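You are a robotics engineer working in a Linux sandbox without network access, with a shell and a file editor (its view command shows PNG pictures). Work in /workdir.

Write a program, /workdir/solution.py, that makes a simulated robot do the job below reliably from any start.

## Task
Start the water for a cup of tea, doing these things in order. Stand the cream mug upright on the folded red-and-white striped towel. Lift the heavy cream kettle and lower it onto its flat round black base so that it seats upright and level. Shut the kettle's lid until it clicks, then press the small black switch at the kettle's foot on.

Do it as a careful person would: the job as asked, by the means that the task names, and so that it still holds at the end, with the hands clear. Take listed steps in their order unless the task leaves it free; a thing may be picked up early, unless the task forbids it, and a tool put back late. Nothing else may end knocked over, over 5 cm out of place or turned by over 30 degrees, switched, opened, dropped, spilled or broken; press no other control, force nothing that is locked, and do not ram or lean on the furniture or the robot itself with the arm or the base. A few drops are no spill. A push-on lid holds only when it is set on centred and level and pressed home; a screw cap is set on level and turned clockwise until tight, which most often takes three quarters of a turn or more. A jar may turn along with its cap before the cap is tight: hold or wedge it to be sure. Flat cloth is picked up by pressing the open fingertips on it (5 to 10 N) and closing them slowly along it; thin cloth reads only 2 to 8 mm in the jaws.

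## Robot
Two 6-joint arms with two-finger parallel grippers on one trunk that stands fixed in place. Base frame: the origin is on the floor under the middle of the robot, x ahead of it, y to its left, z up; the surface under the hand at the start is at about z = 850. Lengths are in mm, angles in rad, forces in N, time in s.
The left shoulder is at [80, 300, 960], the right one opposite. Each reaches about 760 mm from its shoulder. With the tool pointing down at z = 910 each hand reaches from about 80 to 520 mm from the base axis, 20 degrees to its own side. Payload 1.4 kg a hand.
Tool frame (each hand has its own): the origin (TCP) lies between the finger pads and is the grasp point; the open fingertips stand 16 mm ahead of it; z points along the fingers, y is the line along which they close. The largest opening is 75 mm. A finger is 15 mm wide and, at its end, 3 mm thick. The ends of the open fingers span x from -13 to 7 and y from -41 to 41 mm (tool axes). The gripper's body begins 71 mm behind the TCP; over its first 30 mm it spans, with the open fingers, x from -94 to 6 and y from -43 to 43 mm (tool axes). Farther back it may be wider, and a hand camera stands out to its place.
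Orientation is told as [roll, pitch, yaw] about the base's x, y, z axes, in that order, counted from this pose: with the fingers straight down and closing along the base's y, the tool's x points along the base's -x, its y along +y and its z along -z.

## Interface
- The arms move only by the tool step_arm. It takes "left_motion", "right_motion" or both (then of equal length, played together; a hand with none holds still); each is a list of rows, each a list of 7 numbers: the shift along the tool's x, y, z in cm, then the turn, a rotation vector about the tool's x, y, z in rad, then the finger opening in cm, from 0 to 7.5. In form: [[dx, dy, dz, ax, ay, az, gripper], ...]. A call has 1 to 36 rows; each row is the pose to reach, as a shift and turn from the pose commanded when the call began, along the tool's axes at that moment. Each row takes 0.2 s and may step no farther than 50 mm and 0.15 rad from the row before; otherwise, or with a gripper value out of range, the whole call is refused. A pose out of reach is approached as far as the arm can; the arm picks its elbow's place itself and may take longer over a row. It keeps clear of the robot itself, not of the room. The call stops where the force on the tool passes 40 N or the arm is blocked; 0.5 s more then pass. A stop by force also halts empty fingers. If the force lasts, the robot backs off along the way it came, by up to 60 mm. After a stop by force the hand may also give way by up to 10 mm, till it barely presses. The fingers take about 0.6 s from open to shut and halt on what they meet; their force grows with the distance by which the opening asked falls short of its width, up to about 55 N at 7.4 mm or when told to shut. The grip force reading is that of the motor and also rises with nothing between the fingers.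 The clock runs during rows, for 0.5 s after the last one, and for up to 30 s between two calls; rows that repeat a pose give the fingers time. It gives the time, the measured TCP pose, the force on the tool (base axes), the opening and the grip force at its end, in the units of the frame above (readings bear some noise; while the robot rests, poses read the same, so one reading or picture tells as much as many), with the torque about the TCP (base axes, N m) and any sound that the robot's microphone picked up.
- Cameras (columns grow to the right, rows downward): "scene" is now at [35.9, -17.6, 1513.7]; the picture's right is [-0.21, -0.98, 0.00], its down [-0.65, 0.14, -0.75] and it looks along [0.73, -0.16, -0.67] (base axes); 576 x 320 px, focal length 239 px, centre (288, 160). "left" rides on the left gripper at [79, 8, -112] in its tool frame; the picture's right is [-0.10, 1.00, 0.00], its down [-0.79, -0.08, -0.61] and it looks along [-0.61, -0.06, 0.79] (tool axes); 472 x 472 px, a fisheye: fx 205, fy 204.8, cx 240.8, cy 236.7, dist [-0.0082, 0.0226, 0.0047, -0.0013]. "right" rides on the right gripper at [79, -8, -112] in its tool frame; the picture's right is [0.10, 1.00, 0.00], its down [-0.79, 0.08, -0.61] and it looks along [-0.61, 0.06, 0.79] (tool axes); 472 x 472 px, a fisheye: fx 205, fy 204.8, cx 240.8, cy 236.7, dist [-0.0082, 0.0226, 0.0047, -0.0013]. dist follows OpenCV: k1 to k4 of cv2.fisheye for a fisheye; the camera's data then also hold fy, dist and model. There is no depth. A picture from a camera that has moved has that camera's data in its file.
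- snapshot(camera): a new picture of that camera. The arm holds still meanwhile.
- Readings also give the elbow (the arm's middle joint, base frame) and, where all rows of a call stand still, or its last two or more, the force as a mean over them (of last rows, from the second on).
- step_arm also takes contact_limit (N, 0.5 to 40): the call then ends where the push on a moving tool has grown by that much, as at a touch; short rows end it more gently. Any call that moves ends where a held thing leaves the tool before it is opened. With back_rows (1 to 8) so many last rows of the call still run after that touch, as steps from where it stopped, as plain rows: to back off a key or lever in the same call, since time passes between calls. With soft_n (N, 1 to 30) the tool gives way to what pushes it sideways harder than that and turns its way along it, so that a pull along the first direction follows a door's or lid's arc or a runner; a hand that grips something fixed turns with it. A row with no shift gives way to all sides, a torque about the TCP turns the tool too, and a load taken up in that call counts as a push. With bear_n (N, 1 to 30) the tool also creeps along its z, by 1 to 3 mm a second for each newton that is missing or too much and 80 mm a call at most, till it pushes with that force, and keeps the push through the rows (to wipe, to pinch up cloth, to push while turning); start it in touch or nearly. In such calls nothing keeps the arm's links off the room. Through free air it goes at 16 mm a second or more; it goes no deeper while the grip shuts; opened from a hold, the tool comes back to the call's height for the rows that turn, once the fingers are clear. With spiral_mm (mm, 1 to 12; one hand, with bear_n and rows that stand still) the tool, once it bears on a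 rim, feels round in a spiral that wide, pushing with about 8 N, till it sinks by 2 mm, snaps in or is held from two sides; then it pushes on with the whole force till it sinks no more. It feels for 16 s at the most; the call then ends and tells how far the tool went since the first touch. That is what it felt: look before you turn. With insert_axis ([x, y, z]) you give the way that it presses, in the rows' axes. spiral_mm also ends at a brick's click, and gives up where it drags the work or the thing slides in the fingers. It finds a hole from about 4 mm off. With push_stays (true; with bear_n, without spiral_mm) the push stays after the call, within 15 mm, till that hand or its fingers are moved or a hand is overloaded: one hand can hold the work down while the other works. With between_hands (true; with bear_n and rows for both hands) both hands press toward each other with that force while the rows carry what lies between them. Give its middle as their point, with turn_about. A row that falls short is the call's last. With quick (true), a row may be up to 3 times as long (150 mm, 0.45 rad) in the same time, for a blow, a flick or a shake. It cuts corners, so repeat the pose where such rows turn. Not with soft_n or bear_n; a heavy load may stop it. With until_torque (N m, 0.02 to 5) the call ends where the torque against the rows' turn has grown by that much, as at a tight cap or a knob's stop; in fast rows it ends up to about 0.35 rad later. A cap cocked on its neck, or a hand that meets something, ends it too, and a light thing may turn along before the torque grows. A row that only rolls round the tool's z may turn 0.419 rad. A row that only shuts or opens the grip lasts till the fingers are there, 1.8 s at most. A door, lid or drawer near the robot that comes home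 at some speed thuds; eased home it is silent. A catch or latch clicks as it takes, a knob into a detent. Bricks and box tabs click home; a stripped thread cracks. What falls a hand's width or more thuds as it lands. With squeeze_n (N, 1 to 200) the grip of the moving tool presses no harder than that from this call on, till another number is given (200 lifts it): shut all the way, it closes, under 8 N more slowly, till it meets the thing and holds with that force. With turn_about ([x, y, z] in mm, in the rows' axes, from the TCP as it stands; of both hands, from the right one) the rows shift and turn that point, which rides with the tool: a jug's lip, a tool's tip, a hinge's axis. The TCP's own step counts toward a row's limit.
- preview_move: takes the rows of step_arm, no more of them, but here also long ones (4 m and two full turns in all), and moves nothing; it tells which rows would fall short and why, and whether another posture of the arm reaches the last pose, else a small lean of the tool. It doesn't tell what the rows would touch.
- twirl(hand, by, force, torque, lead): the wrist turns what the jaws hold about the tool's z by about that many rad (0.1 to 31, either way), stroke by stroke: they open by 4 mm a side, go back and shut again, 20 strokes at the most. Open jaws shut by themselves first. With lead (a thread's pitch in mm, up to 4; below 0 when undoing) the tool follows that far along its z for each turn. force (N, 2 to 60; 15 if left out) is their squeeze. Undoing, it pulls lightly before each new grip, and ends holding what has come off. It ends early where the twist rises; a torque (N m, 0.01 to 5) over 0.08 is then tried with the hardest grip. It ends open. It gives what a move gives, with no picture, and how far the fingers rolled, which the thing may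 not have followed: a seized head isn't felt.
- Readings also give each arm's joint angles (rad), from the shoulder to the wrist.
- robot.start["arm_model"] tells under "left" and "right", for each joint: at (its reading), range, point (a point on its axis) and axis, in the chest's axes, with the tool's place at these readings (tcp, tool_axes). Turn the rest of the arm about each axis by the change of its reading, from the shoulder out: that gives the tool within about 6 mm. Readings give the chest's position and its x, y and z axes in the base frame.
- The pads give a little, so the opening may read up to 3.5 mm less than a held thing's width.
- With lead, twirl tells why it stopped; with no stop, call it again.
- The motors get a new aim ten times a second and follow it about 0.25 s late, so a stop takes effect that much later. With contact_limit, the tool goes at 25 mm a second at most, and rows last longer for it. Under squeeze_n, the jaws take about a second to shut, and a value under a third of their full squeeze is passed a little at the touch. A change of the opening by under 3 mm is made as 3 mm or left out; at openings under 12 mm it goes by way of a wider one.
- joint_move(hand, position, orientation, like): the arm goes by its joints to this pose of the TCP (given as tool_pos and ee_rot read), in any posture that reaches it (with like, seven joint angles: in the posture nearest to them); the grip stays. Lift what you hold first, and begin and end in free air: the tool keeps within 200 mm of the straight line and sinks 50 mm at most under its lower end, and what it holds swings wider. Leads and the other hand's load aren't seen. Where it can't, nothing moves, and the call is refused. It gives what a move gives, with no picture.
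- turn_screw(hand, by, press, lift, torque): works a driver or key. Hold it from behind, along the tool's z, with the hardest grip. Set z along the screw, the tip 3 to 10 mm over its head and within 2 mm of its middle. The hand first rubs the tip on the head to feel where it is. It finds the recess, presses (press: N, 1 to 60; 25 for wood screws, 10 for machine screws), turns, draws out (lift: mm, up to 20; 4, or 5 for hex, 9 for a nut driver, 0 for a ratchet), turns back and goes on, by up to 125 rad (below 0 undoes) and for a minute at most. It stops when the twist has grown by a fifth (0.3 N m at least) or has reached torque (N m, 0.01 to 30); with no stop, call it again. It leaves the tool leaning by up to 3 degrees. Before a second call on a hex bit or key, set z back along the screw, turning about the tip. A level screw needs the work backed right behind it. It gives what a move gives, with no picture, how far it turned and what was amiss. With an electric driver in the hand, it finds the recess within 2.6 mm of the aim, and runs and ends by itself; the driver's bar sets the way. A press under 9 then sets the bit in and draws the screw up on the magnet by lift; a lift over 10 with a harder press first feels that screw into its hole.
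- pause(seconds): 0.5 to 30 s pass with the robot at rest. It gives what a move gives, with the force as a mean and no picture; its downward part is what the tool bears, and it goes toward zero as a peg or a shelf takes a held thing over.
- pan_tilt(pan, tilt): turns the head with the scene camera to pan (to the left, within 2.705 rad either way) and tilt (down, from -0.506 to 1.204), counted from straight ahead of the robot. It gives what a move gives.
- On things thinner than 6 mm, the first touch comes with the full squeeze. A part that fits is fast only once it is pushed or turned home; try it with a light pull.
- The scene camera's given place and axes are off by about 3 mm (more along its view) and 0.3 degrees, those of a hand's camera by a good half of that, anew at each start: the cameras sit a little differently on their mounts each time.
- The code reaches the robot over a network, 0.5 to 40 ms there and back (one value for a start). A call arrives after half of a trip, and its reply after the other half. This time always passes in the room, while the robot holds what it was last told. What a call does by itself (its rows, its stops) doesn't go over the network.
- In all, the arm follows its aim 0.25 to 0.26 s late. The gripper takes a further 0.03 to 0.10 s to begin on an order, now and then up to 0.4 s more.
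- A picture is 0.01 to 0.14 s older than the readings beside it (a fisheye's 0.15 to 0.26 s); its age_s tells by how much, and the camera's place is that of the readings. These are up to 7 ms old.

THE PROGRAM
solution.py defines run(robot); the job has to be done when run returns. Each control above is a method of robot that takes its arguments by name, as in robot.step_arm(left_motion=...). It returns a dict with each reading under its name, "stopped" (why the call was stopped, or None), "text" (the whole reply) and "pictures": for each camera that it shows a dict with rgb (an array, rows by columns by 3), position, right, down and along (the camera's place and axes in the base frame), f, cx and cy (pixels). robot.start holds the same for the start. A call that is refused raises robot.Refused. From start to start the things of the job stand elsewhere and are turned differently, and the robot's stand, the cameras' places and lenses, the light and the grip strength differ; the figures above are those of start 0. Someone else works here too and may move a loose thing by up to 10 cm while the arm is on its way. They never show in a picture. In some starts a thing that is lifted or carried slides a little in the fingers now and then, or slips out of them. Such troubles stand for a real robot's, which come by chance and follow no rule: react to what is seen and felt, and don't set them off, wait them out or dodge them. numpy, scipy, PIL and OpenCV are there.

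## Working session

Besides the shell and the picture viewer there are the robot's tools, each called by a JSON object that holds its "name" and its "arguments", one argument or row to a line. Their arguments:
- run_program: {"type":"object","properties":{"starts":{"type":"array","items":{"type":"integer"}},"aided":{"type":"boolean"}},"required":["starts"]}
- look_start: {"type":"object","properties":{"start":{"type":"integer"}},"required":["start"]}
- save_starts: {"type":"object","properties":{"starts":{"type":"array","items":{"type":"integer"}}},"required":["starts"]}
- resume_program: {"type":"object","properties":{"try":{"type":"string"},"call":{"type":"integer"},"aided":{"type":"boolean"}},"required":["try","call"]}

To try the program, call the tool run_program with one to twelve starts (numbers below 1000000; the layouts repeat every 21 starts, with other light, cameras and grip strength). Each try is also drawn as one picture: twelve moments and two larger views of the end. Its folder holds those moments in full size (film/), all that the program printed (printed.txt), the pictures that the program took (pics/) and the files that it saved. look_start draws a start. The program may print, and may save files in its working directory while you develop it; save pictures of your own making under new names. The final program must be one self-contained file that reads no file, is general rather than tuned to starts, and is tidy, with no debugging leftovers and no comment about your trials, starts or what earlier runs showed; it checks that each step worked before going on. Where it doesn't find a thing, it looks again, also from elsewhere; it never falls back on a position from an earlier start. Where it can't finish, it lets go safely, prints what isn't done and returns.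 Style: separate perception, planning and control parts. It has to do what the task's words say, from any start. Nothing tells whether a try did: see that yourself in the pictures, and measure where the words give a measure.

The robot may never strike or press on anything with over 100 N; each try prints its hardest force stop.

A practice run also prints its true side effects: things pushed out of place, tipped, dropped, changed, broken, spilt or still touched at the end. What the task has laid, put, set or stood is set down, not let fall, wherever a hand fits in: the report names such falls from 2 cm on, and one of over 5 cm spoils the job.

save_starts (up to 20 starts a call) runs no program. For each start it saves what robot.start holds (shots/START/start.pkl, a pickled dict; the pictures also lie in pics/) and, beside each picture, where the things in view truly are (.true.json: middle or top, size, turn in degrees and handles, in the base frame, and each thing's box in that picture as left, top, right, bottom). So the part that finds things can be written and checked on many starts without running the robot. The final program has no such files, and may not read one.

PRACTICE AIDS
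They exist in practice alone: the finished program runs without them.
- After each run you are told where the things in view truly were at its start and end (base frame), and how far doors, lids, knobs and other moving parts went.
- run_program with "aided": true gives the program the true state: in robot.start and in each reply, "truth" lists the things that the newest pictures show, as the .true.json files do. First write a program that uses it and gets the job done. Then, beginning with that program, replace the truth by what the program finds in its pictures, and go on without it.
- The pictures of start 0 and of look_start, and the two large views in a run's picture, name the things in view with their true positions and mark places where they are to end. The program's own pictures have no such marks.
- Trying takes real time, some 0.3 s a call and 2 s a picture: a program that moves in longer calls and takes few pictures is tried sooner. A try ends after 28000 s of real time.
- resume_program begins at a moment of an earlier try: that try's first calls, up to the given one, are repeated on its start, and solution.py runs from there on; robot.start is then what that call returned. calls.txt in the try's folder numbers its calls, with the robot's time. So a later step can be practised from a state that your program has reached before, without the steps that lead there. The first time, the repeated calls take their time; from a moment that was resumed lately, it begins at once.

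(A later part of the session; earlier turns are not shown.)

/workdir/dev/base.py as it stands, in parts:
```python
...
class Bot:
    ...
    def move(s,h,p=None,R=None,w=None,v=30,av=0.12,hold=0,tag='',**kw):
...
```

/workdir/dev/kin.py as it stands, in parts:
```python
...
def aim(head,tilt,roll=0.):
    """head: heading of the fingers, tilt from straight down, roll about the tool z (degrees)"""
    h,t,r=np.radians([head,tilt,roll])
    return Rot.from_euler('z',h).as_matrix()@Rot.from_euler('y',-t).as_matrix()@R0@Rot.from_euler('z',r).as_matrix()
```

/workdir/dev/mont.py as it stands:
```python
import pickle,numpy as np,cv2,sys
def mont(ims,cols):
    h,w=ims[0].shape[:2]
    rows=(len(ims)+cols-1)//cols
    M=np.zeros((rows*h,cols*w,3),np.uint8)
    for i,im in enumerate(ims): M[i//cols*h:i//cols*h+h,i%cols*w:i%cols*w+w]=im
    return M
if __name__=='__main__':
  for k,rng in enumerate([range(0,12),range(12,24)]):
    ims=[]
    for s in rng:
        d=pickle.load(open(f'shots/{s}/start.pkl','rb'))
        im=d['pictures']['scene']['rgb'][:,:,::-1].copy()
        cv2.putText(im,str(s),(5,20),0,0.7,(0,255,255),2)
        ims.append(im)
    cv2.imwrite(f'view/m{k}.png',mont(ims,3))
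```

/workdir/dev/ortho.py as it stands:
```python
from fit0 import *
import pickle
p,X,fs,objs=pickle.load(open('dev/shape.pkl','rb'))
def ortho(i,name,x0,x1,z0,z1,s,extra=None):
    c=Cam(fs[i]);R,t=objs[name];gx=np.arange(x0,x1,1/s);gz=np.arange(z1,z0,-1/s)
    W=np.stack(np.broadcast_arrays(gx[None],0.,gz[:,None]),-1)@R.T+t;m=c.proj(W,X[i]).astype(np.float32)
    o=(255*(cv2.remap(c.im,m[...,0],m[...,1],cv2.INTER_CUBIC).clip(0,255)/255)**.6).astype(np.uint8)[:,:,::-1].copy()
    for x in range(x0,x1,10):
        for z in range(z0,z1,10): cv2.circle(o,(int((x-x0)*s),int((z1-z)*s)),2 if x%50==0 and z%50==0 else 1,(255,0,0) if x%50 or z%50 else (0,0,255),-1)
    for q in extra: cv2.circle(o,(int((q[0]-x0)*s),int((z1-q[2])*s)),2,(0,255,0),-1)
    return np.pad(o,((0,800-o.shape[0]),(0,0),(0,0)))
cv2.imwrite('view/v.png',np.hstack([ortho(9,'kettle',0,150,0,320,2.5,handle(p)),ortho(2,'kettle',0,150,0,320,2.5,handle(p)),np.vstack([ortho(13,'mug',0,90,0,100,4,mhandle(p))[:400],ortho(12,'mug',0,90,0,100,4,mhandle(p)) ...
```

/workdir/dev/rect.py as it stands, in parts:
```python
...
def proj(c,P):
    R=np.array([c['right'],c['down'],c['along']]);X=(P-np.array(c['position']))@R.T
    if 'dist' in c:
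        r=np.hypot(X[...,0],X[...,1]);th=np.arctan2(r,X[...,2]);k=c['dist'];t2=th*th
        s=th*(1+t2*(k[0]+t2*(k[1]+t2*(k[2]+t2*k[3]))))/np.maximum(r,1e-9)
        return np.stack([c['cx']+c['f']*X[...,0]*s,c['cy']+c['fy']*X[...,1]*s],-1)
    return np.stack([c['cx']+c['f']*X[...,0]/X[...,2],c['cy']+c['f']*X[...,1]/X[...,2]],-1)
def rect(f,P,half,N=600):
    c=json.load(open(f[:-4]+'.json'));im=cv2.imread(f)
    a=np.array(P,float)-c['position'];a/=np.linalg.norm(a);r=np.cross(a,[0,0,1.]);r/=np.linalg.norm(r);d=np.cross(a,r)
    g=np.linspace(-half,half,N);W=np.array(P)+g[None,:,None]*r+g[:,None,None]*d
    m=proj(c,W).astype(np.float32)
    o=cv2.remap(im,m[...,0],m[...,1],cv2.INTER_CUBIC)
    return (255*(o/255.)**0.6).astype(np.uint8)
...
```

View /workdir/view/v.png

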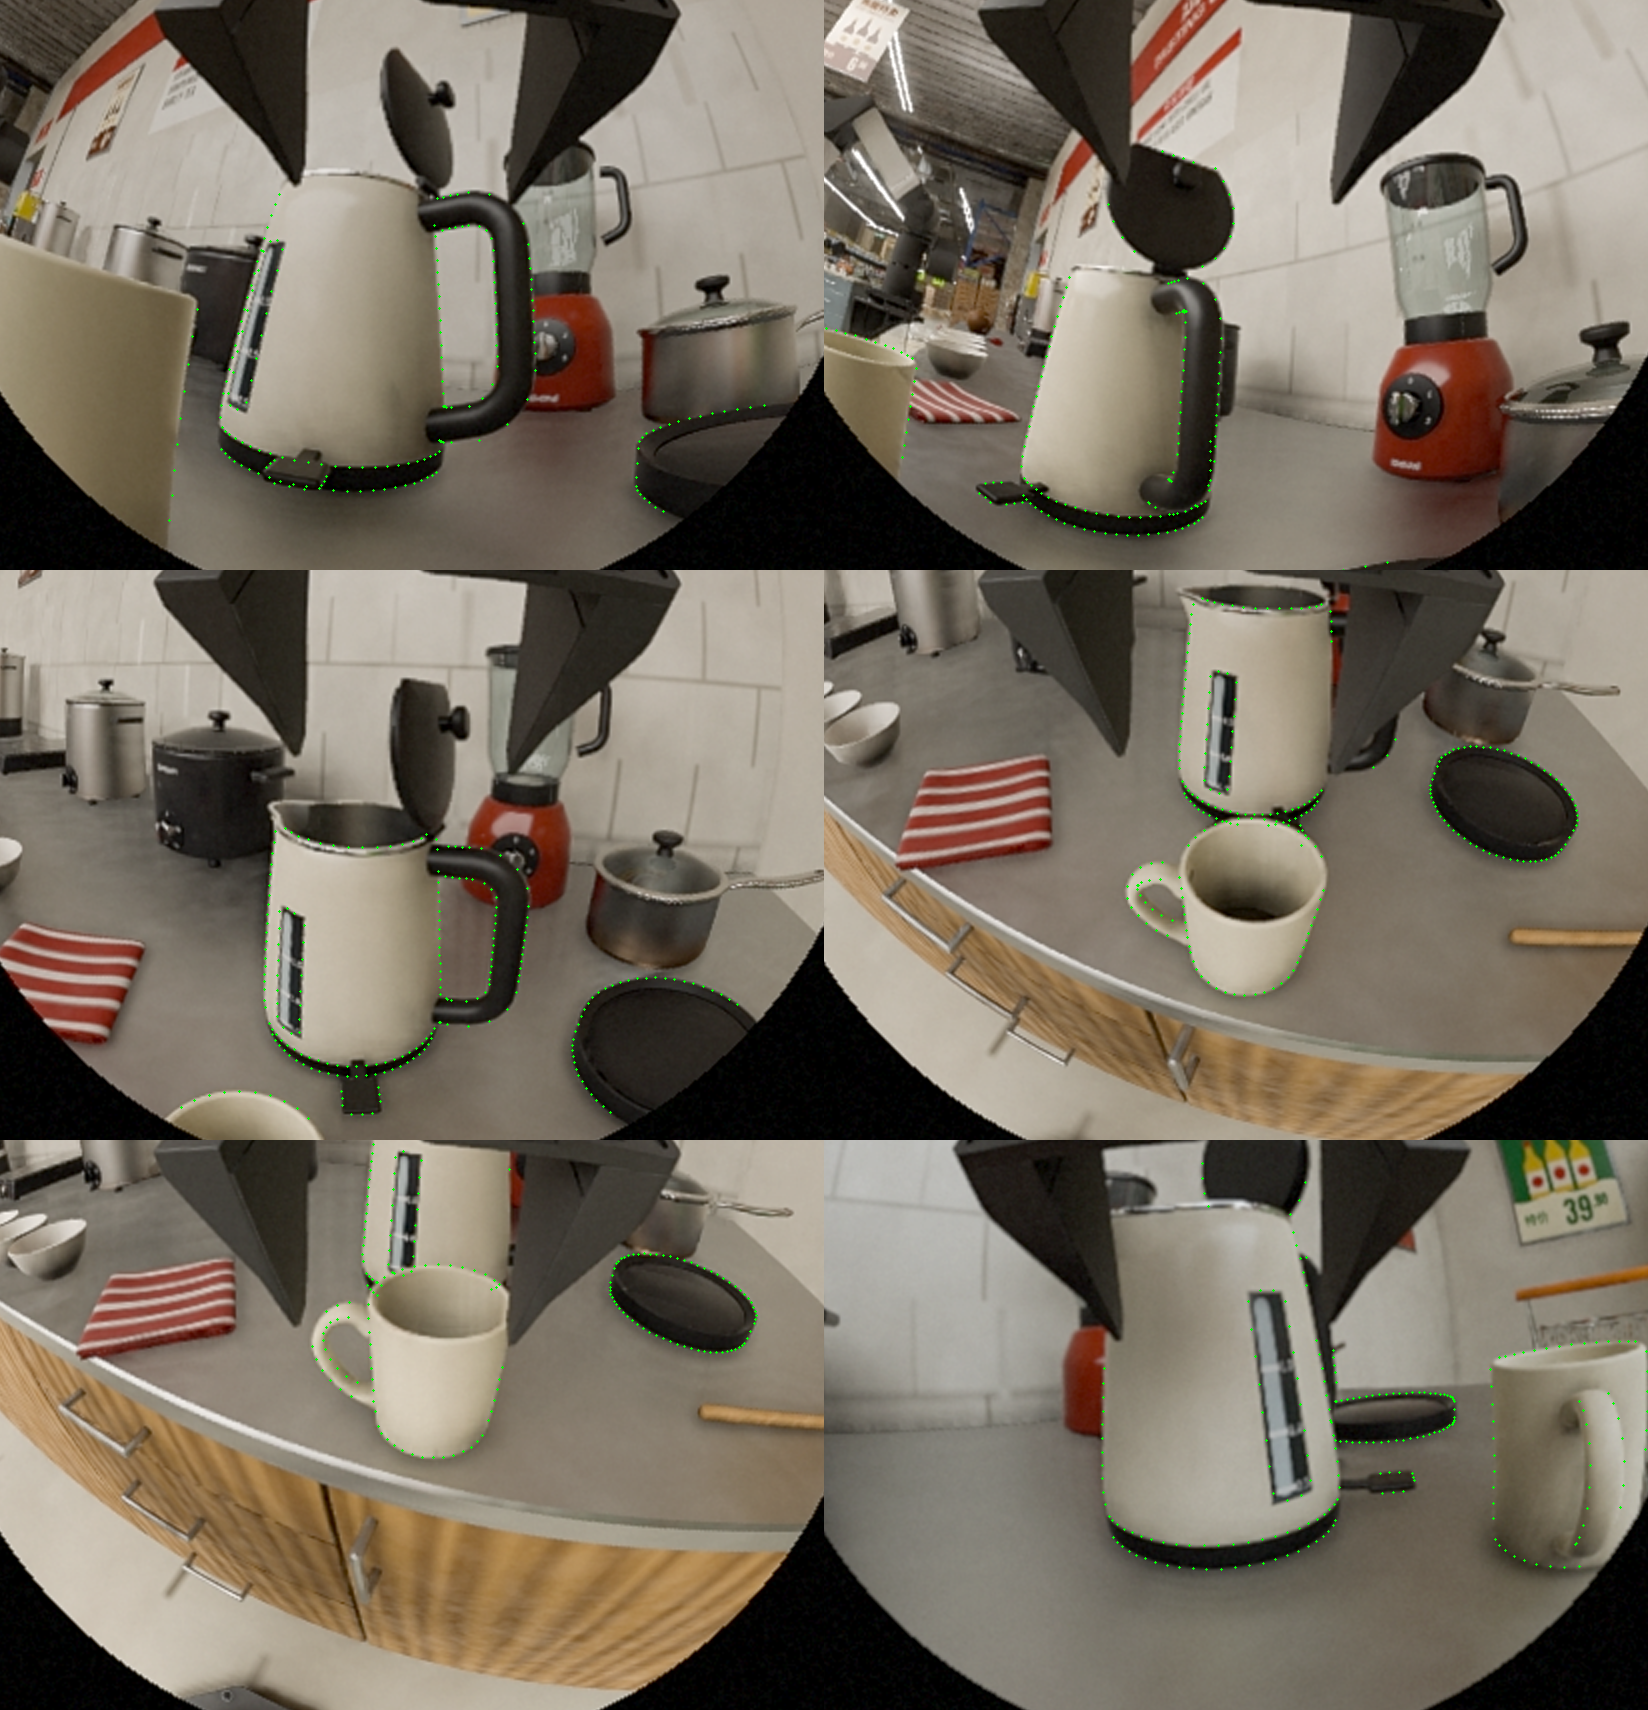

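```bash
cd /workdir; echo $PYTHONPATH; python3 dev/ortho.py && echo ok
```

```text
ok
```

View /workdir/view/v.png

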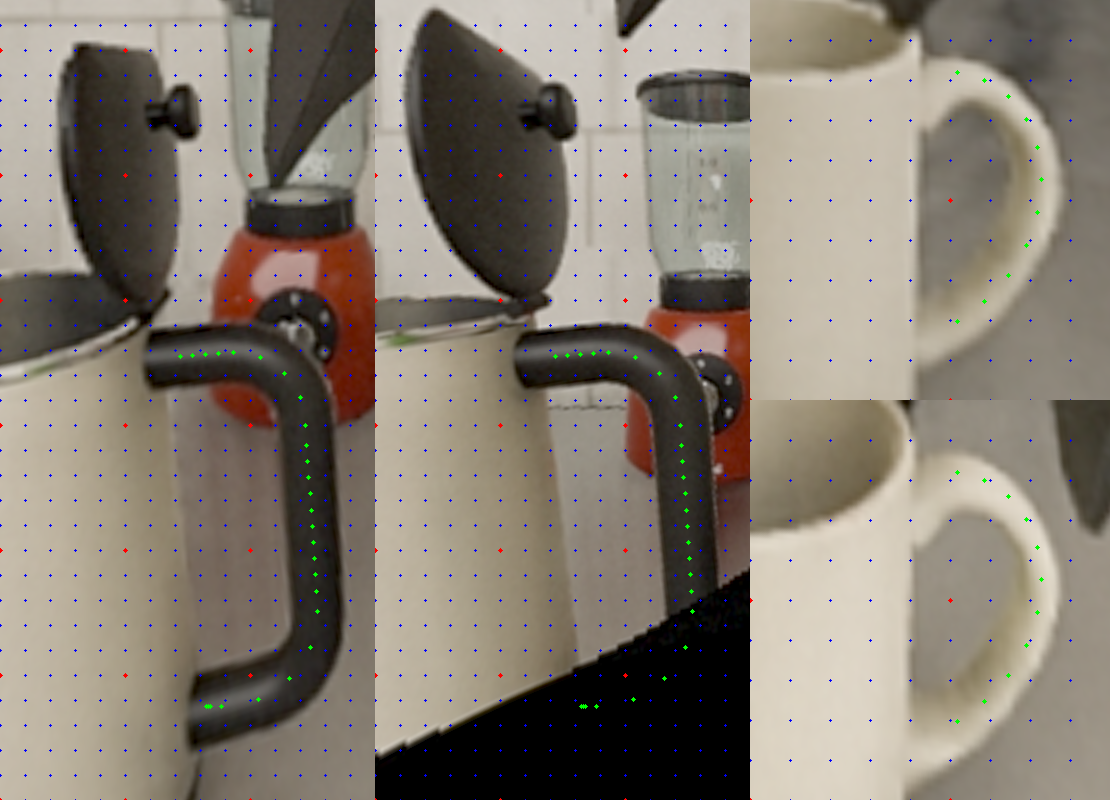

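```bash
cd /workdir; cat > dev/e3.py <<'E'
def run(robot):
    b=Bot(robot)
    def snap(c): robot.snapshot(camera=c)
    b.move('right',[397,-300,1000],tag='up')
    b.move('left',[307,300,1000],tag='up')
    b.move('right',[480,-300,1200],aim(0,90),tag='r');snap('right')
    b.move('right',w=4.0,hold=4);snap('right')
    b.move('right',w=0,hold=4);snap('right')
    b.move('right',w=7.5,hold=4)
    b.move('left',[400,250,1200],aim(0,70),tag='l');snap('left')
    b.move('right',[540,-100,1200],aim(20,90),tag='r')
    b.move('left',[420,60,1200],aim(-70,55),tag='l');snap('left')
    b.move('right',[540,-100,1200],aim(20,90,90),tag='r');snap('left')
    b.move('right',w=0,hold=4);snap('left')
    robot.pan_tilt(pan=-0.3,tilt=0.7);snap('scene')
E
cat dev/kin.py dev/base.py dev/e3.py > solution.py
```

```text
(no output)
```

{"name": "run_program", "arguments": {
  "starts": [0]
}}

```text
start 0: the program ran to its end; ended at 25 s after 20 calls; force stops 0; side effects: none; picture: runs/006_start0/film.png
truly, at the start (base frame, mm): mug middle [463.0, -151.0, 897.0], turned 106.0 degrees; folded tea towel middle [487.0, 132.0, 858.0], turned -137.0 degrees; kettle middle [669.0, -136.0, 948.0], turned -85.0 degrees; kettle base top [712.0, -389.0, 867.0], turned -175.0 degrees; kettle lid middle [672.0, -157.0, 1106.0], turned to 81.9 degrees (shut 0.0, open 82.0); kettle switch middle [575.0, -167.0, 872.0], turned to -0.0 degrees (shut 0.0, open 14.0); tasting bowl middle [467.0, 381.0, 878.0], turned 5.0 degrees; tasting bowl middle [456.0, 521.0, 878.0], turned 5.0 degrees; wooden spoon middle [540.0, -518.0, 858.0], turned -85.0 degrees; tasting counter fifth bay top drawer middle [547.0, 214.0, 706.0], slid to -0.0 (shut 0.0, open 336.0);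 kettle base middle [712.0, -389.0, 861.0], turned 95.0 degrees; tasting bowl middle [444.0, 660.0, 878.0], turned 5.0 degrees; tasting counter sixth door middle [460.0, -388.0, 461.0], turned to 0.0 degrees (shut 0.0, open 92.0); rice cooker heat dial middle [755.0, 322.0, 902.0], turned to 210.0 degrees (shut 210.0, open 0.0)
truly, at the end (base frame, mm): mug middle [463.0, -151.0, 897.0], turned 106.0 degrees; folded tea towel middle [487.0, 132.0, 858.0], turned -137.0 degrees; kettle middle [669.0, -136.0, 948.0], turned -85.0 degrees; kettle base top [712.0, -389.0, 867.0], turned -175.0 degrees; kettle lid middle [672.0, -157.0, 1106.0], turned to 81.9 degrees (shut 0.0, open 82.0); kettle switch middle [575.0, -167.0, 872.0], turned to -0.0 degrees (shut 0.0, open 14.0); tasting bowl middle [467.0, 381.0, 878.0], turned 5.0 degrees
truly, parts that move: kettle lid turns from 0 (shut) to 82 (open) degrees: 81.9 at the start, 81.9 to 81.9 on the way, 81.9 at the end; kettle switch turns from 0 (shut) to 14 (open) degrees: -0 at the start, -0 to -0 on the way, -0 at the end; tasting counter fifth bay top drawer slides from 0 (shut) to 336 (open) mm: -0 at the start, -0 to -0 on the way, -0 at the end; tasting counter sixth door turns from 0 (shut) to 92 (open) degrees: 0 at the start, 0 to 0 on the way, 0 at the end; rice cooker heat dial turns from 210 (shut) to 0 (open) degrees: 210 at the start, 210 to 210 on the way, 210 at the end
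up t=1.4 right p=[ 395.9 -300.5  995.8] err=[-1.1 -0.5 -4.2] rerr=[0.  0.5 0. ] F=[-6.9, -0.8, -3.0] T=[-0.02, -0.02, 0.06] w=75.0 g=0.0 q=[-0.003, 0.438, 0.0, 1.227, 1.484, 1.566, -0.003] stop=None pics=[] snd=None
up t=2.7 left p=[307.2 299.5 994.1] err=[ 0.2 -0.5 -5.9] rerr=[ 0.   0.9 -0.1] F=[-1.2, -0.4, -2.4] T=[-0.01, -0.06, -0.04] w=75.0 g=0.1 q=[0.007, 0.08, 0.0, 1.688, 1.382, 1.576, -0.003] stop=None pics=[] snd=None
r t=6.0 right p=[ 482.8 -300.5 1197.9] err=[ 2.8 -0.5 -2.1] rerr=[-0.4  0.6 -0.2] F=[2.3, -1.4, 1.0] T=[-0.03, 0.04, 0.02] w=75.0 g=0.1 q=[0.002, -0.335, 0.0, 2.007, -0.089, 1.574, -0.007] stop=None pics=[] snd=None
 t=7.7 right p=[ 482.6 -300.4 1197.7] err=[ 2.6 -0.4 -2.3] rerr=[-0.3  0.5 -0.1] F=[2.5, -0.8, 1.3] T=[-0.04, 0.02, 0.06] w=40.0 g=0.1 q=[0.002, -0.337, 0.0, 2.009, -0.093, 1.574, -0.005] stop=None pics=[] snd=None
 t=9.4 right p=[ 482.6 -300.7 1197.9] err=[ 2.6 -0.7 -2.1] rerr=[-0.2  0.5 -0.2] F=[1.3, 0.5, 1.2] T=[-0.06, 0.03, 0.04] w=0.0 g=42.5 q=[0.0, -0.337, 0.0, 2.009, -0.093, 1.574, -0.003] stop=None pics=[] snd=None
 t=11.4 right p=[ 482.1 -300.6 1197.1] err=[ 2.1 -0.6 -2.9] rerr=[-0.2  0.5 -0.2] F=[0.6, 0.2, -0.7] T=[-0.01, 0.01, 0.01] w=75.0 g=0.0 q=[0.0, -0.339, 0.0, 2.012, -0.094, 1.574, -0.003] stop=None pics=[] snd=None
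l t=14.1 left p=[ 399.8  250.  1200.2] err=[-0.2  0.   0.2] rerr=[-0.   0.5 -0.2] F=[2.4, 0.5, 3.7] T=[-0.02, 0.07, -0.03] w=75.0 g=0.0 q=[0.243, -0.403, 0.0, 1.703, 0.639, 1.794, 0.086] stop=None pics=[] snd=None
r t=16.0 right p=[ 538.3 -102.3 1198.3] err=[-1.7 -2.3 -1.7] rerr=[ 0.1  0.3 -0.2] F=[-6.0, -2.9, -4.5] T=[-0.02, 0.01, 0.01] w=75.0 g=0.0 q=[0.414, 0.023, 0.0, 1.71, -0.159, 1.639, 0.003] stop=None pics=[] snd=None
l t=18.8 left p=[ 421.6   60.9 1199.7] err=[ 1.6  0.9 -0.3] rerr=[ 0.  -0.3  0.7] F=[0.3, 0.1, -0.1] T=[-0.05, -0.04, 0.02] w=75.0 g=0.0 q=[0.398, 0.382, 0.0, 0.641, 1.337, 0.937, -0.546] stop=None pics=[] snd=None
r t=22.1 right p=[ 538.1  -99.6 1206.4] err=[-1.9  0.4  6.4] rerr=[-0.2 -0.3 -0.2] F=[0.0, -0.2, 1.3] T=[-0.1, 0.05, -0.03] w=75.0 g=0.1 q=[0.297, 0.024, 0.0, 1.859, -0.318, 1.52, 1.566] stop=None pics=[] snd=None
 t=24.2 right p=[ 538.5 -100.3 1205.4] err=[-1.5 -0.3  5.4] rerr=[-0.2 -0.2 -0.2] F=[-0.5, 0.7, 2.0] T=[-0.05, 0.08, 0.0] w=0.0 g=42.4 q=[0.295, 0.024, 0.0, 1.862, -0.318, 1.52, 1.566] stop=None pics=[] snd=None
```

```bash
cd /workdir; python3 - <<'E'
import sys,cv2,glob,numpy as np
sys.path.insert(0,'dev')
from mont import mont
R=sorted(glob.glob('runs/006_start0/pics/*right.png'))[1:];L=sorted(glob.glob('runs/006_start0/pics/*left.png'))[1:];print(R,L)
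def g(f): return (255*(cv2.imread(f)[::-1,::-1]/255.)**.55).astype(np.uint8)
ims=[cv2.resize(g(f)[40:300,90:400],None,fx=2,fy=2,interpolation=cv2.INTER_CUBIC) for f in R+L[:1]]
ims+= [cv2.resize(g(f)[60:447,10:472],(620,520),interpolation=cv2.INTER_CUBIC) for f in L[1:3]]
cv2.imwrite('view/v.png',mont(ims,2))
E
```

```text
['runs/006_start0/pics/005_right.png', 'runs/006_start0/pics/007_right.png', 'runs/006_start0/pics/009_right.png'] ['runs/006_start0/pics/013_left.png', 'runs/006_start0/pics/017_left.png', 'runs/006_start0/pics/019_left.png', 'runs/006_start0/pics/022_left.png']
```

View /workdir/view/v.png

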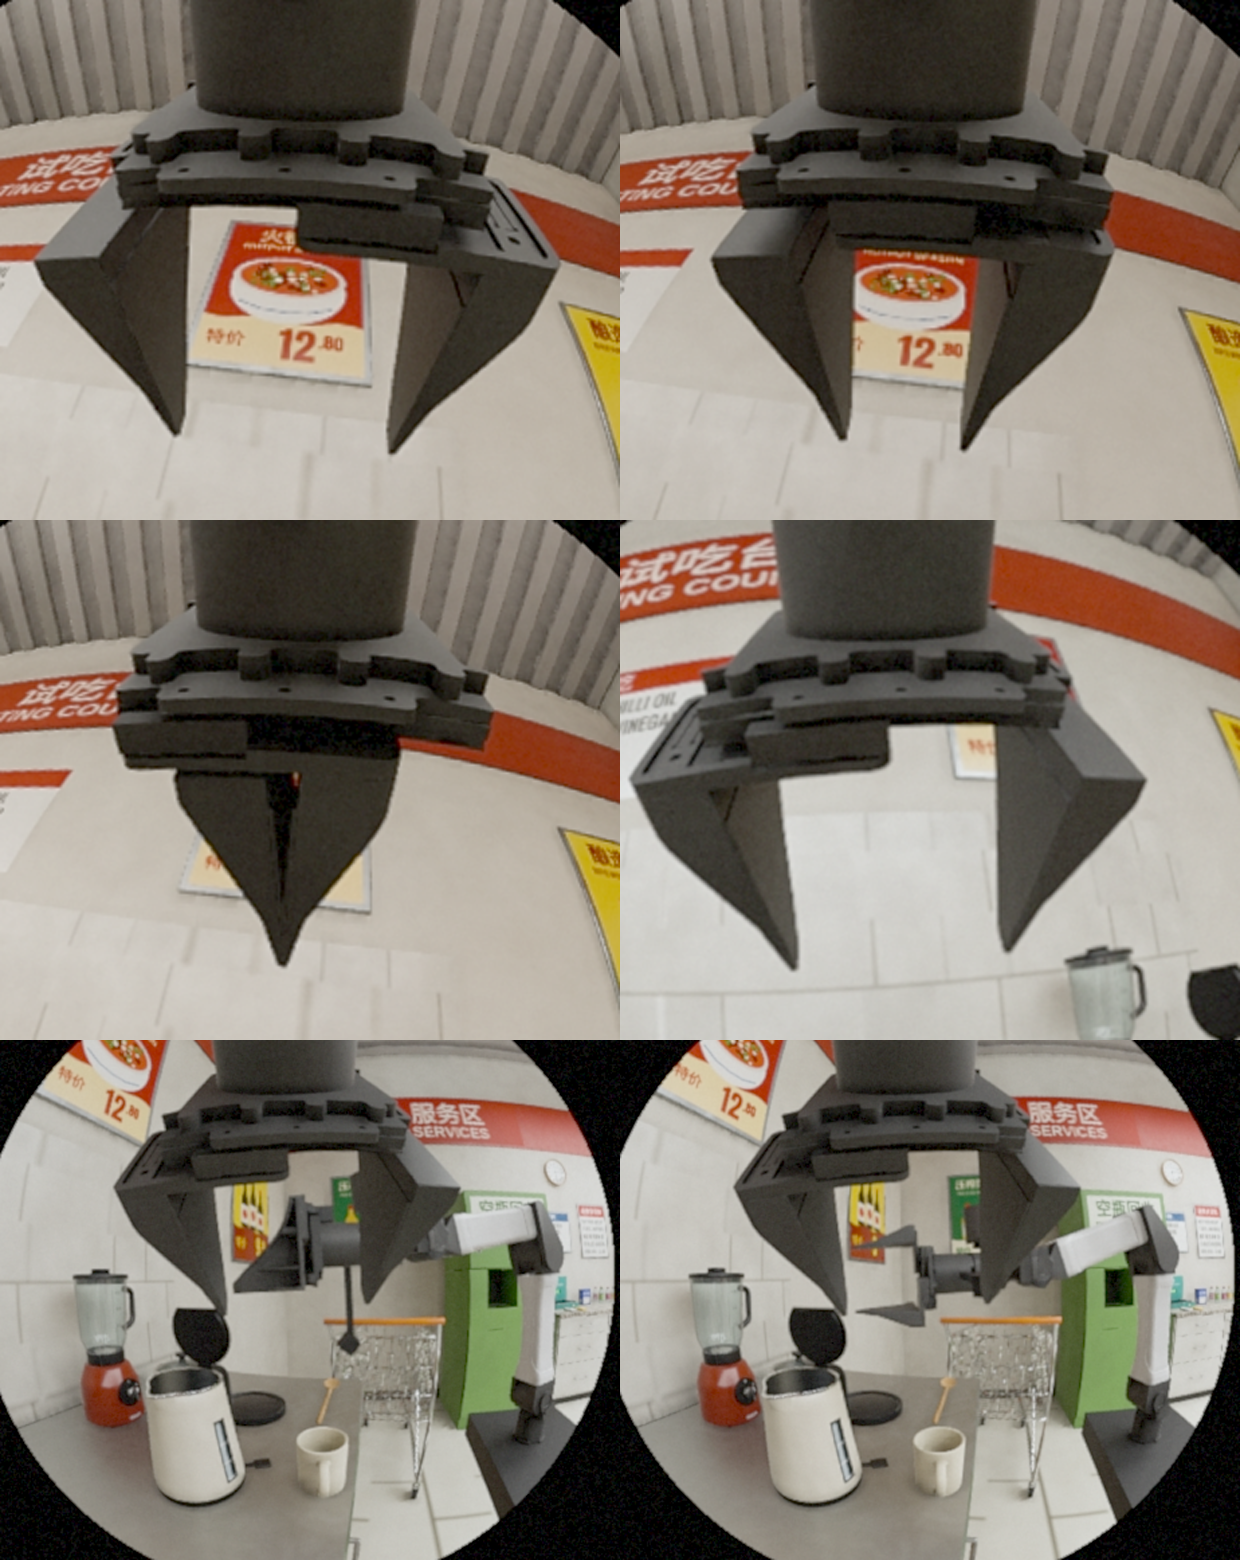

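```bash
cd /workdir; python3 - <<'E'
import sys,cv2,glob,numpy as np,json
sys.path.insert(0,'dev')
from rect import *
from kin import *
from scipy.optimize import least_squares
c=json.load(open('runs/006_start0/pics/005_right.json'))
p=np.array([482.8,-300.5,1197.9]);R=Rot.from_rotvec(np.radians([-.4,.6,-.2])).as_matrix()@aim(0,90)
print(R.T@(np.array(c['position'])-p))
def px(X,Y,k):  # montage pixel -> image pixel
    X-=620*(k%2);Y-=520*(k//2);return np.array([471-(90+(X-.5)/2),471-(40+(Y-.5)/2)])
def tri(obs,sg):
    f=lambda v:np.concatenate([proj(c,p+R@np.array([v[0],sg*(v[1]+w/2),v[2]]))-px(X,Y,k) for X,Y,k,w in obs])
    r=least_squares(f,[0,10,-30.]);return r.x.round(1),np.abs(r.fun).max().round(1)
print('tipL',tri([(178,436,0,75),(843,440,1,40),(281,967,2,0)],1))
print('tipR',tri([(392,455,0,75),(964,450,1,40),(285,967,2,0)],-1))
print('shoulderL',tri([(35,263,0,75),(712,259,1,40)],1))
print('shoulderR',tri([(559,263,0,75),(1114,251,1,40),(398,757,2,0)],-1))
print('sh2L',tri([(44,284,0,75),(719,284,1,40),(181,803,2,0)],1))
print('midR',tri([(440,398,0,75),(1007,396,1,40)],-1))
print('innerL',tri([(121,262,0,75),(803,259,1,40)],1))
print('padrootL',tri([(190,207,0,75),(857,210,1,40)],1))
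def side(f,P,half): return rect(f,P,half,600)
cv2.imwrite('view/v.png',mont([side('runs/006_start0/pics/017_left.png',[480,-125,1200],130),side('runs/006_start0/pics/019_left.png',[480,-125,1200],130)],2))
E
```

```text
[  79.84254911   -7.54336963 -113.14377988]
tipL (array([ 9. , -0.2, 11.3]), np.float64(0.6))
tipR (array([ 9.9,  2. , 10. ]), np.float64(0.5))
shoulderL (array([  7.9,  24. , -64. ]), np.float64(0.2))
shoulderR (array([  8.9,  23.8, -72.7]), np.float64(1.2))
sh2L (array([ 11.4,  21.4, -59.4]), np.float64(1.0))
midR (array([  2.6,  12.8, -13.8]), np.float64(0.5))
innerL (array([ -2.5,   5.3, -56. ]), np.float64(0.6))
padrootL (array([-51.8,   1.1, -45.3]), np.float64(0.8))
```

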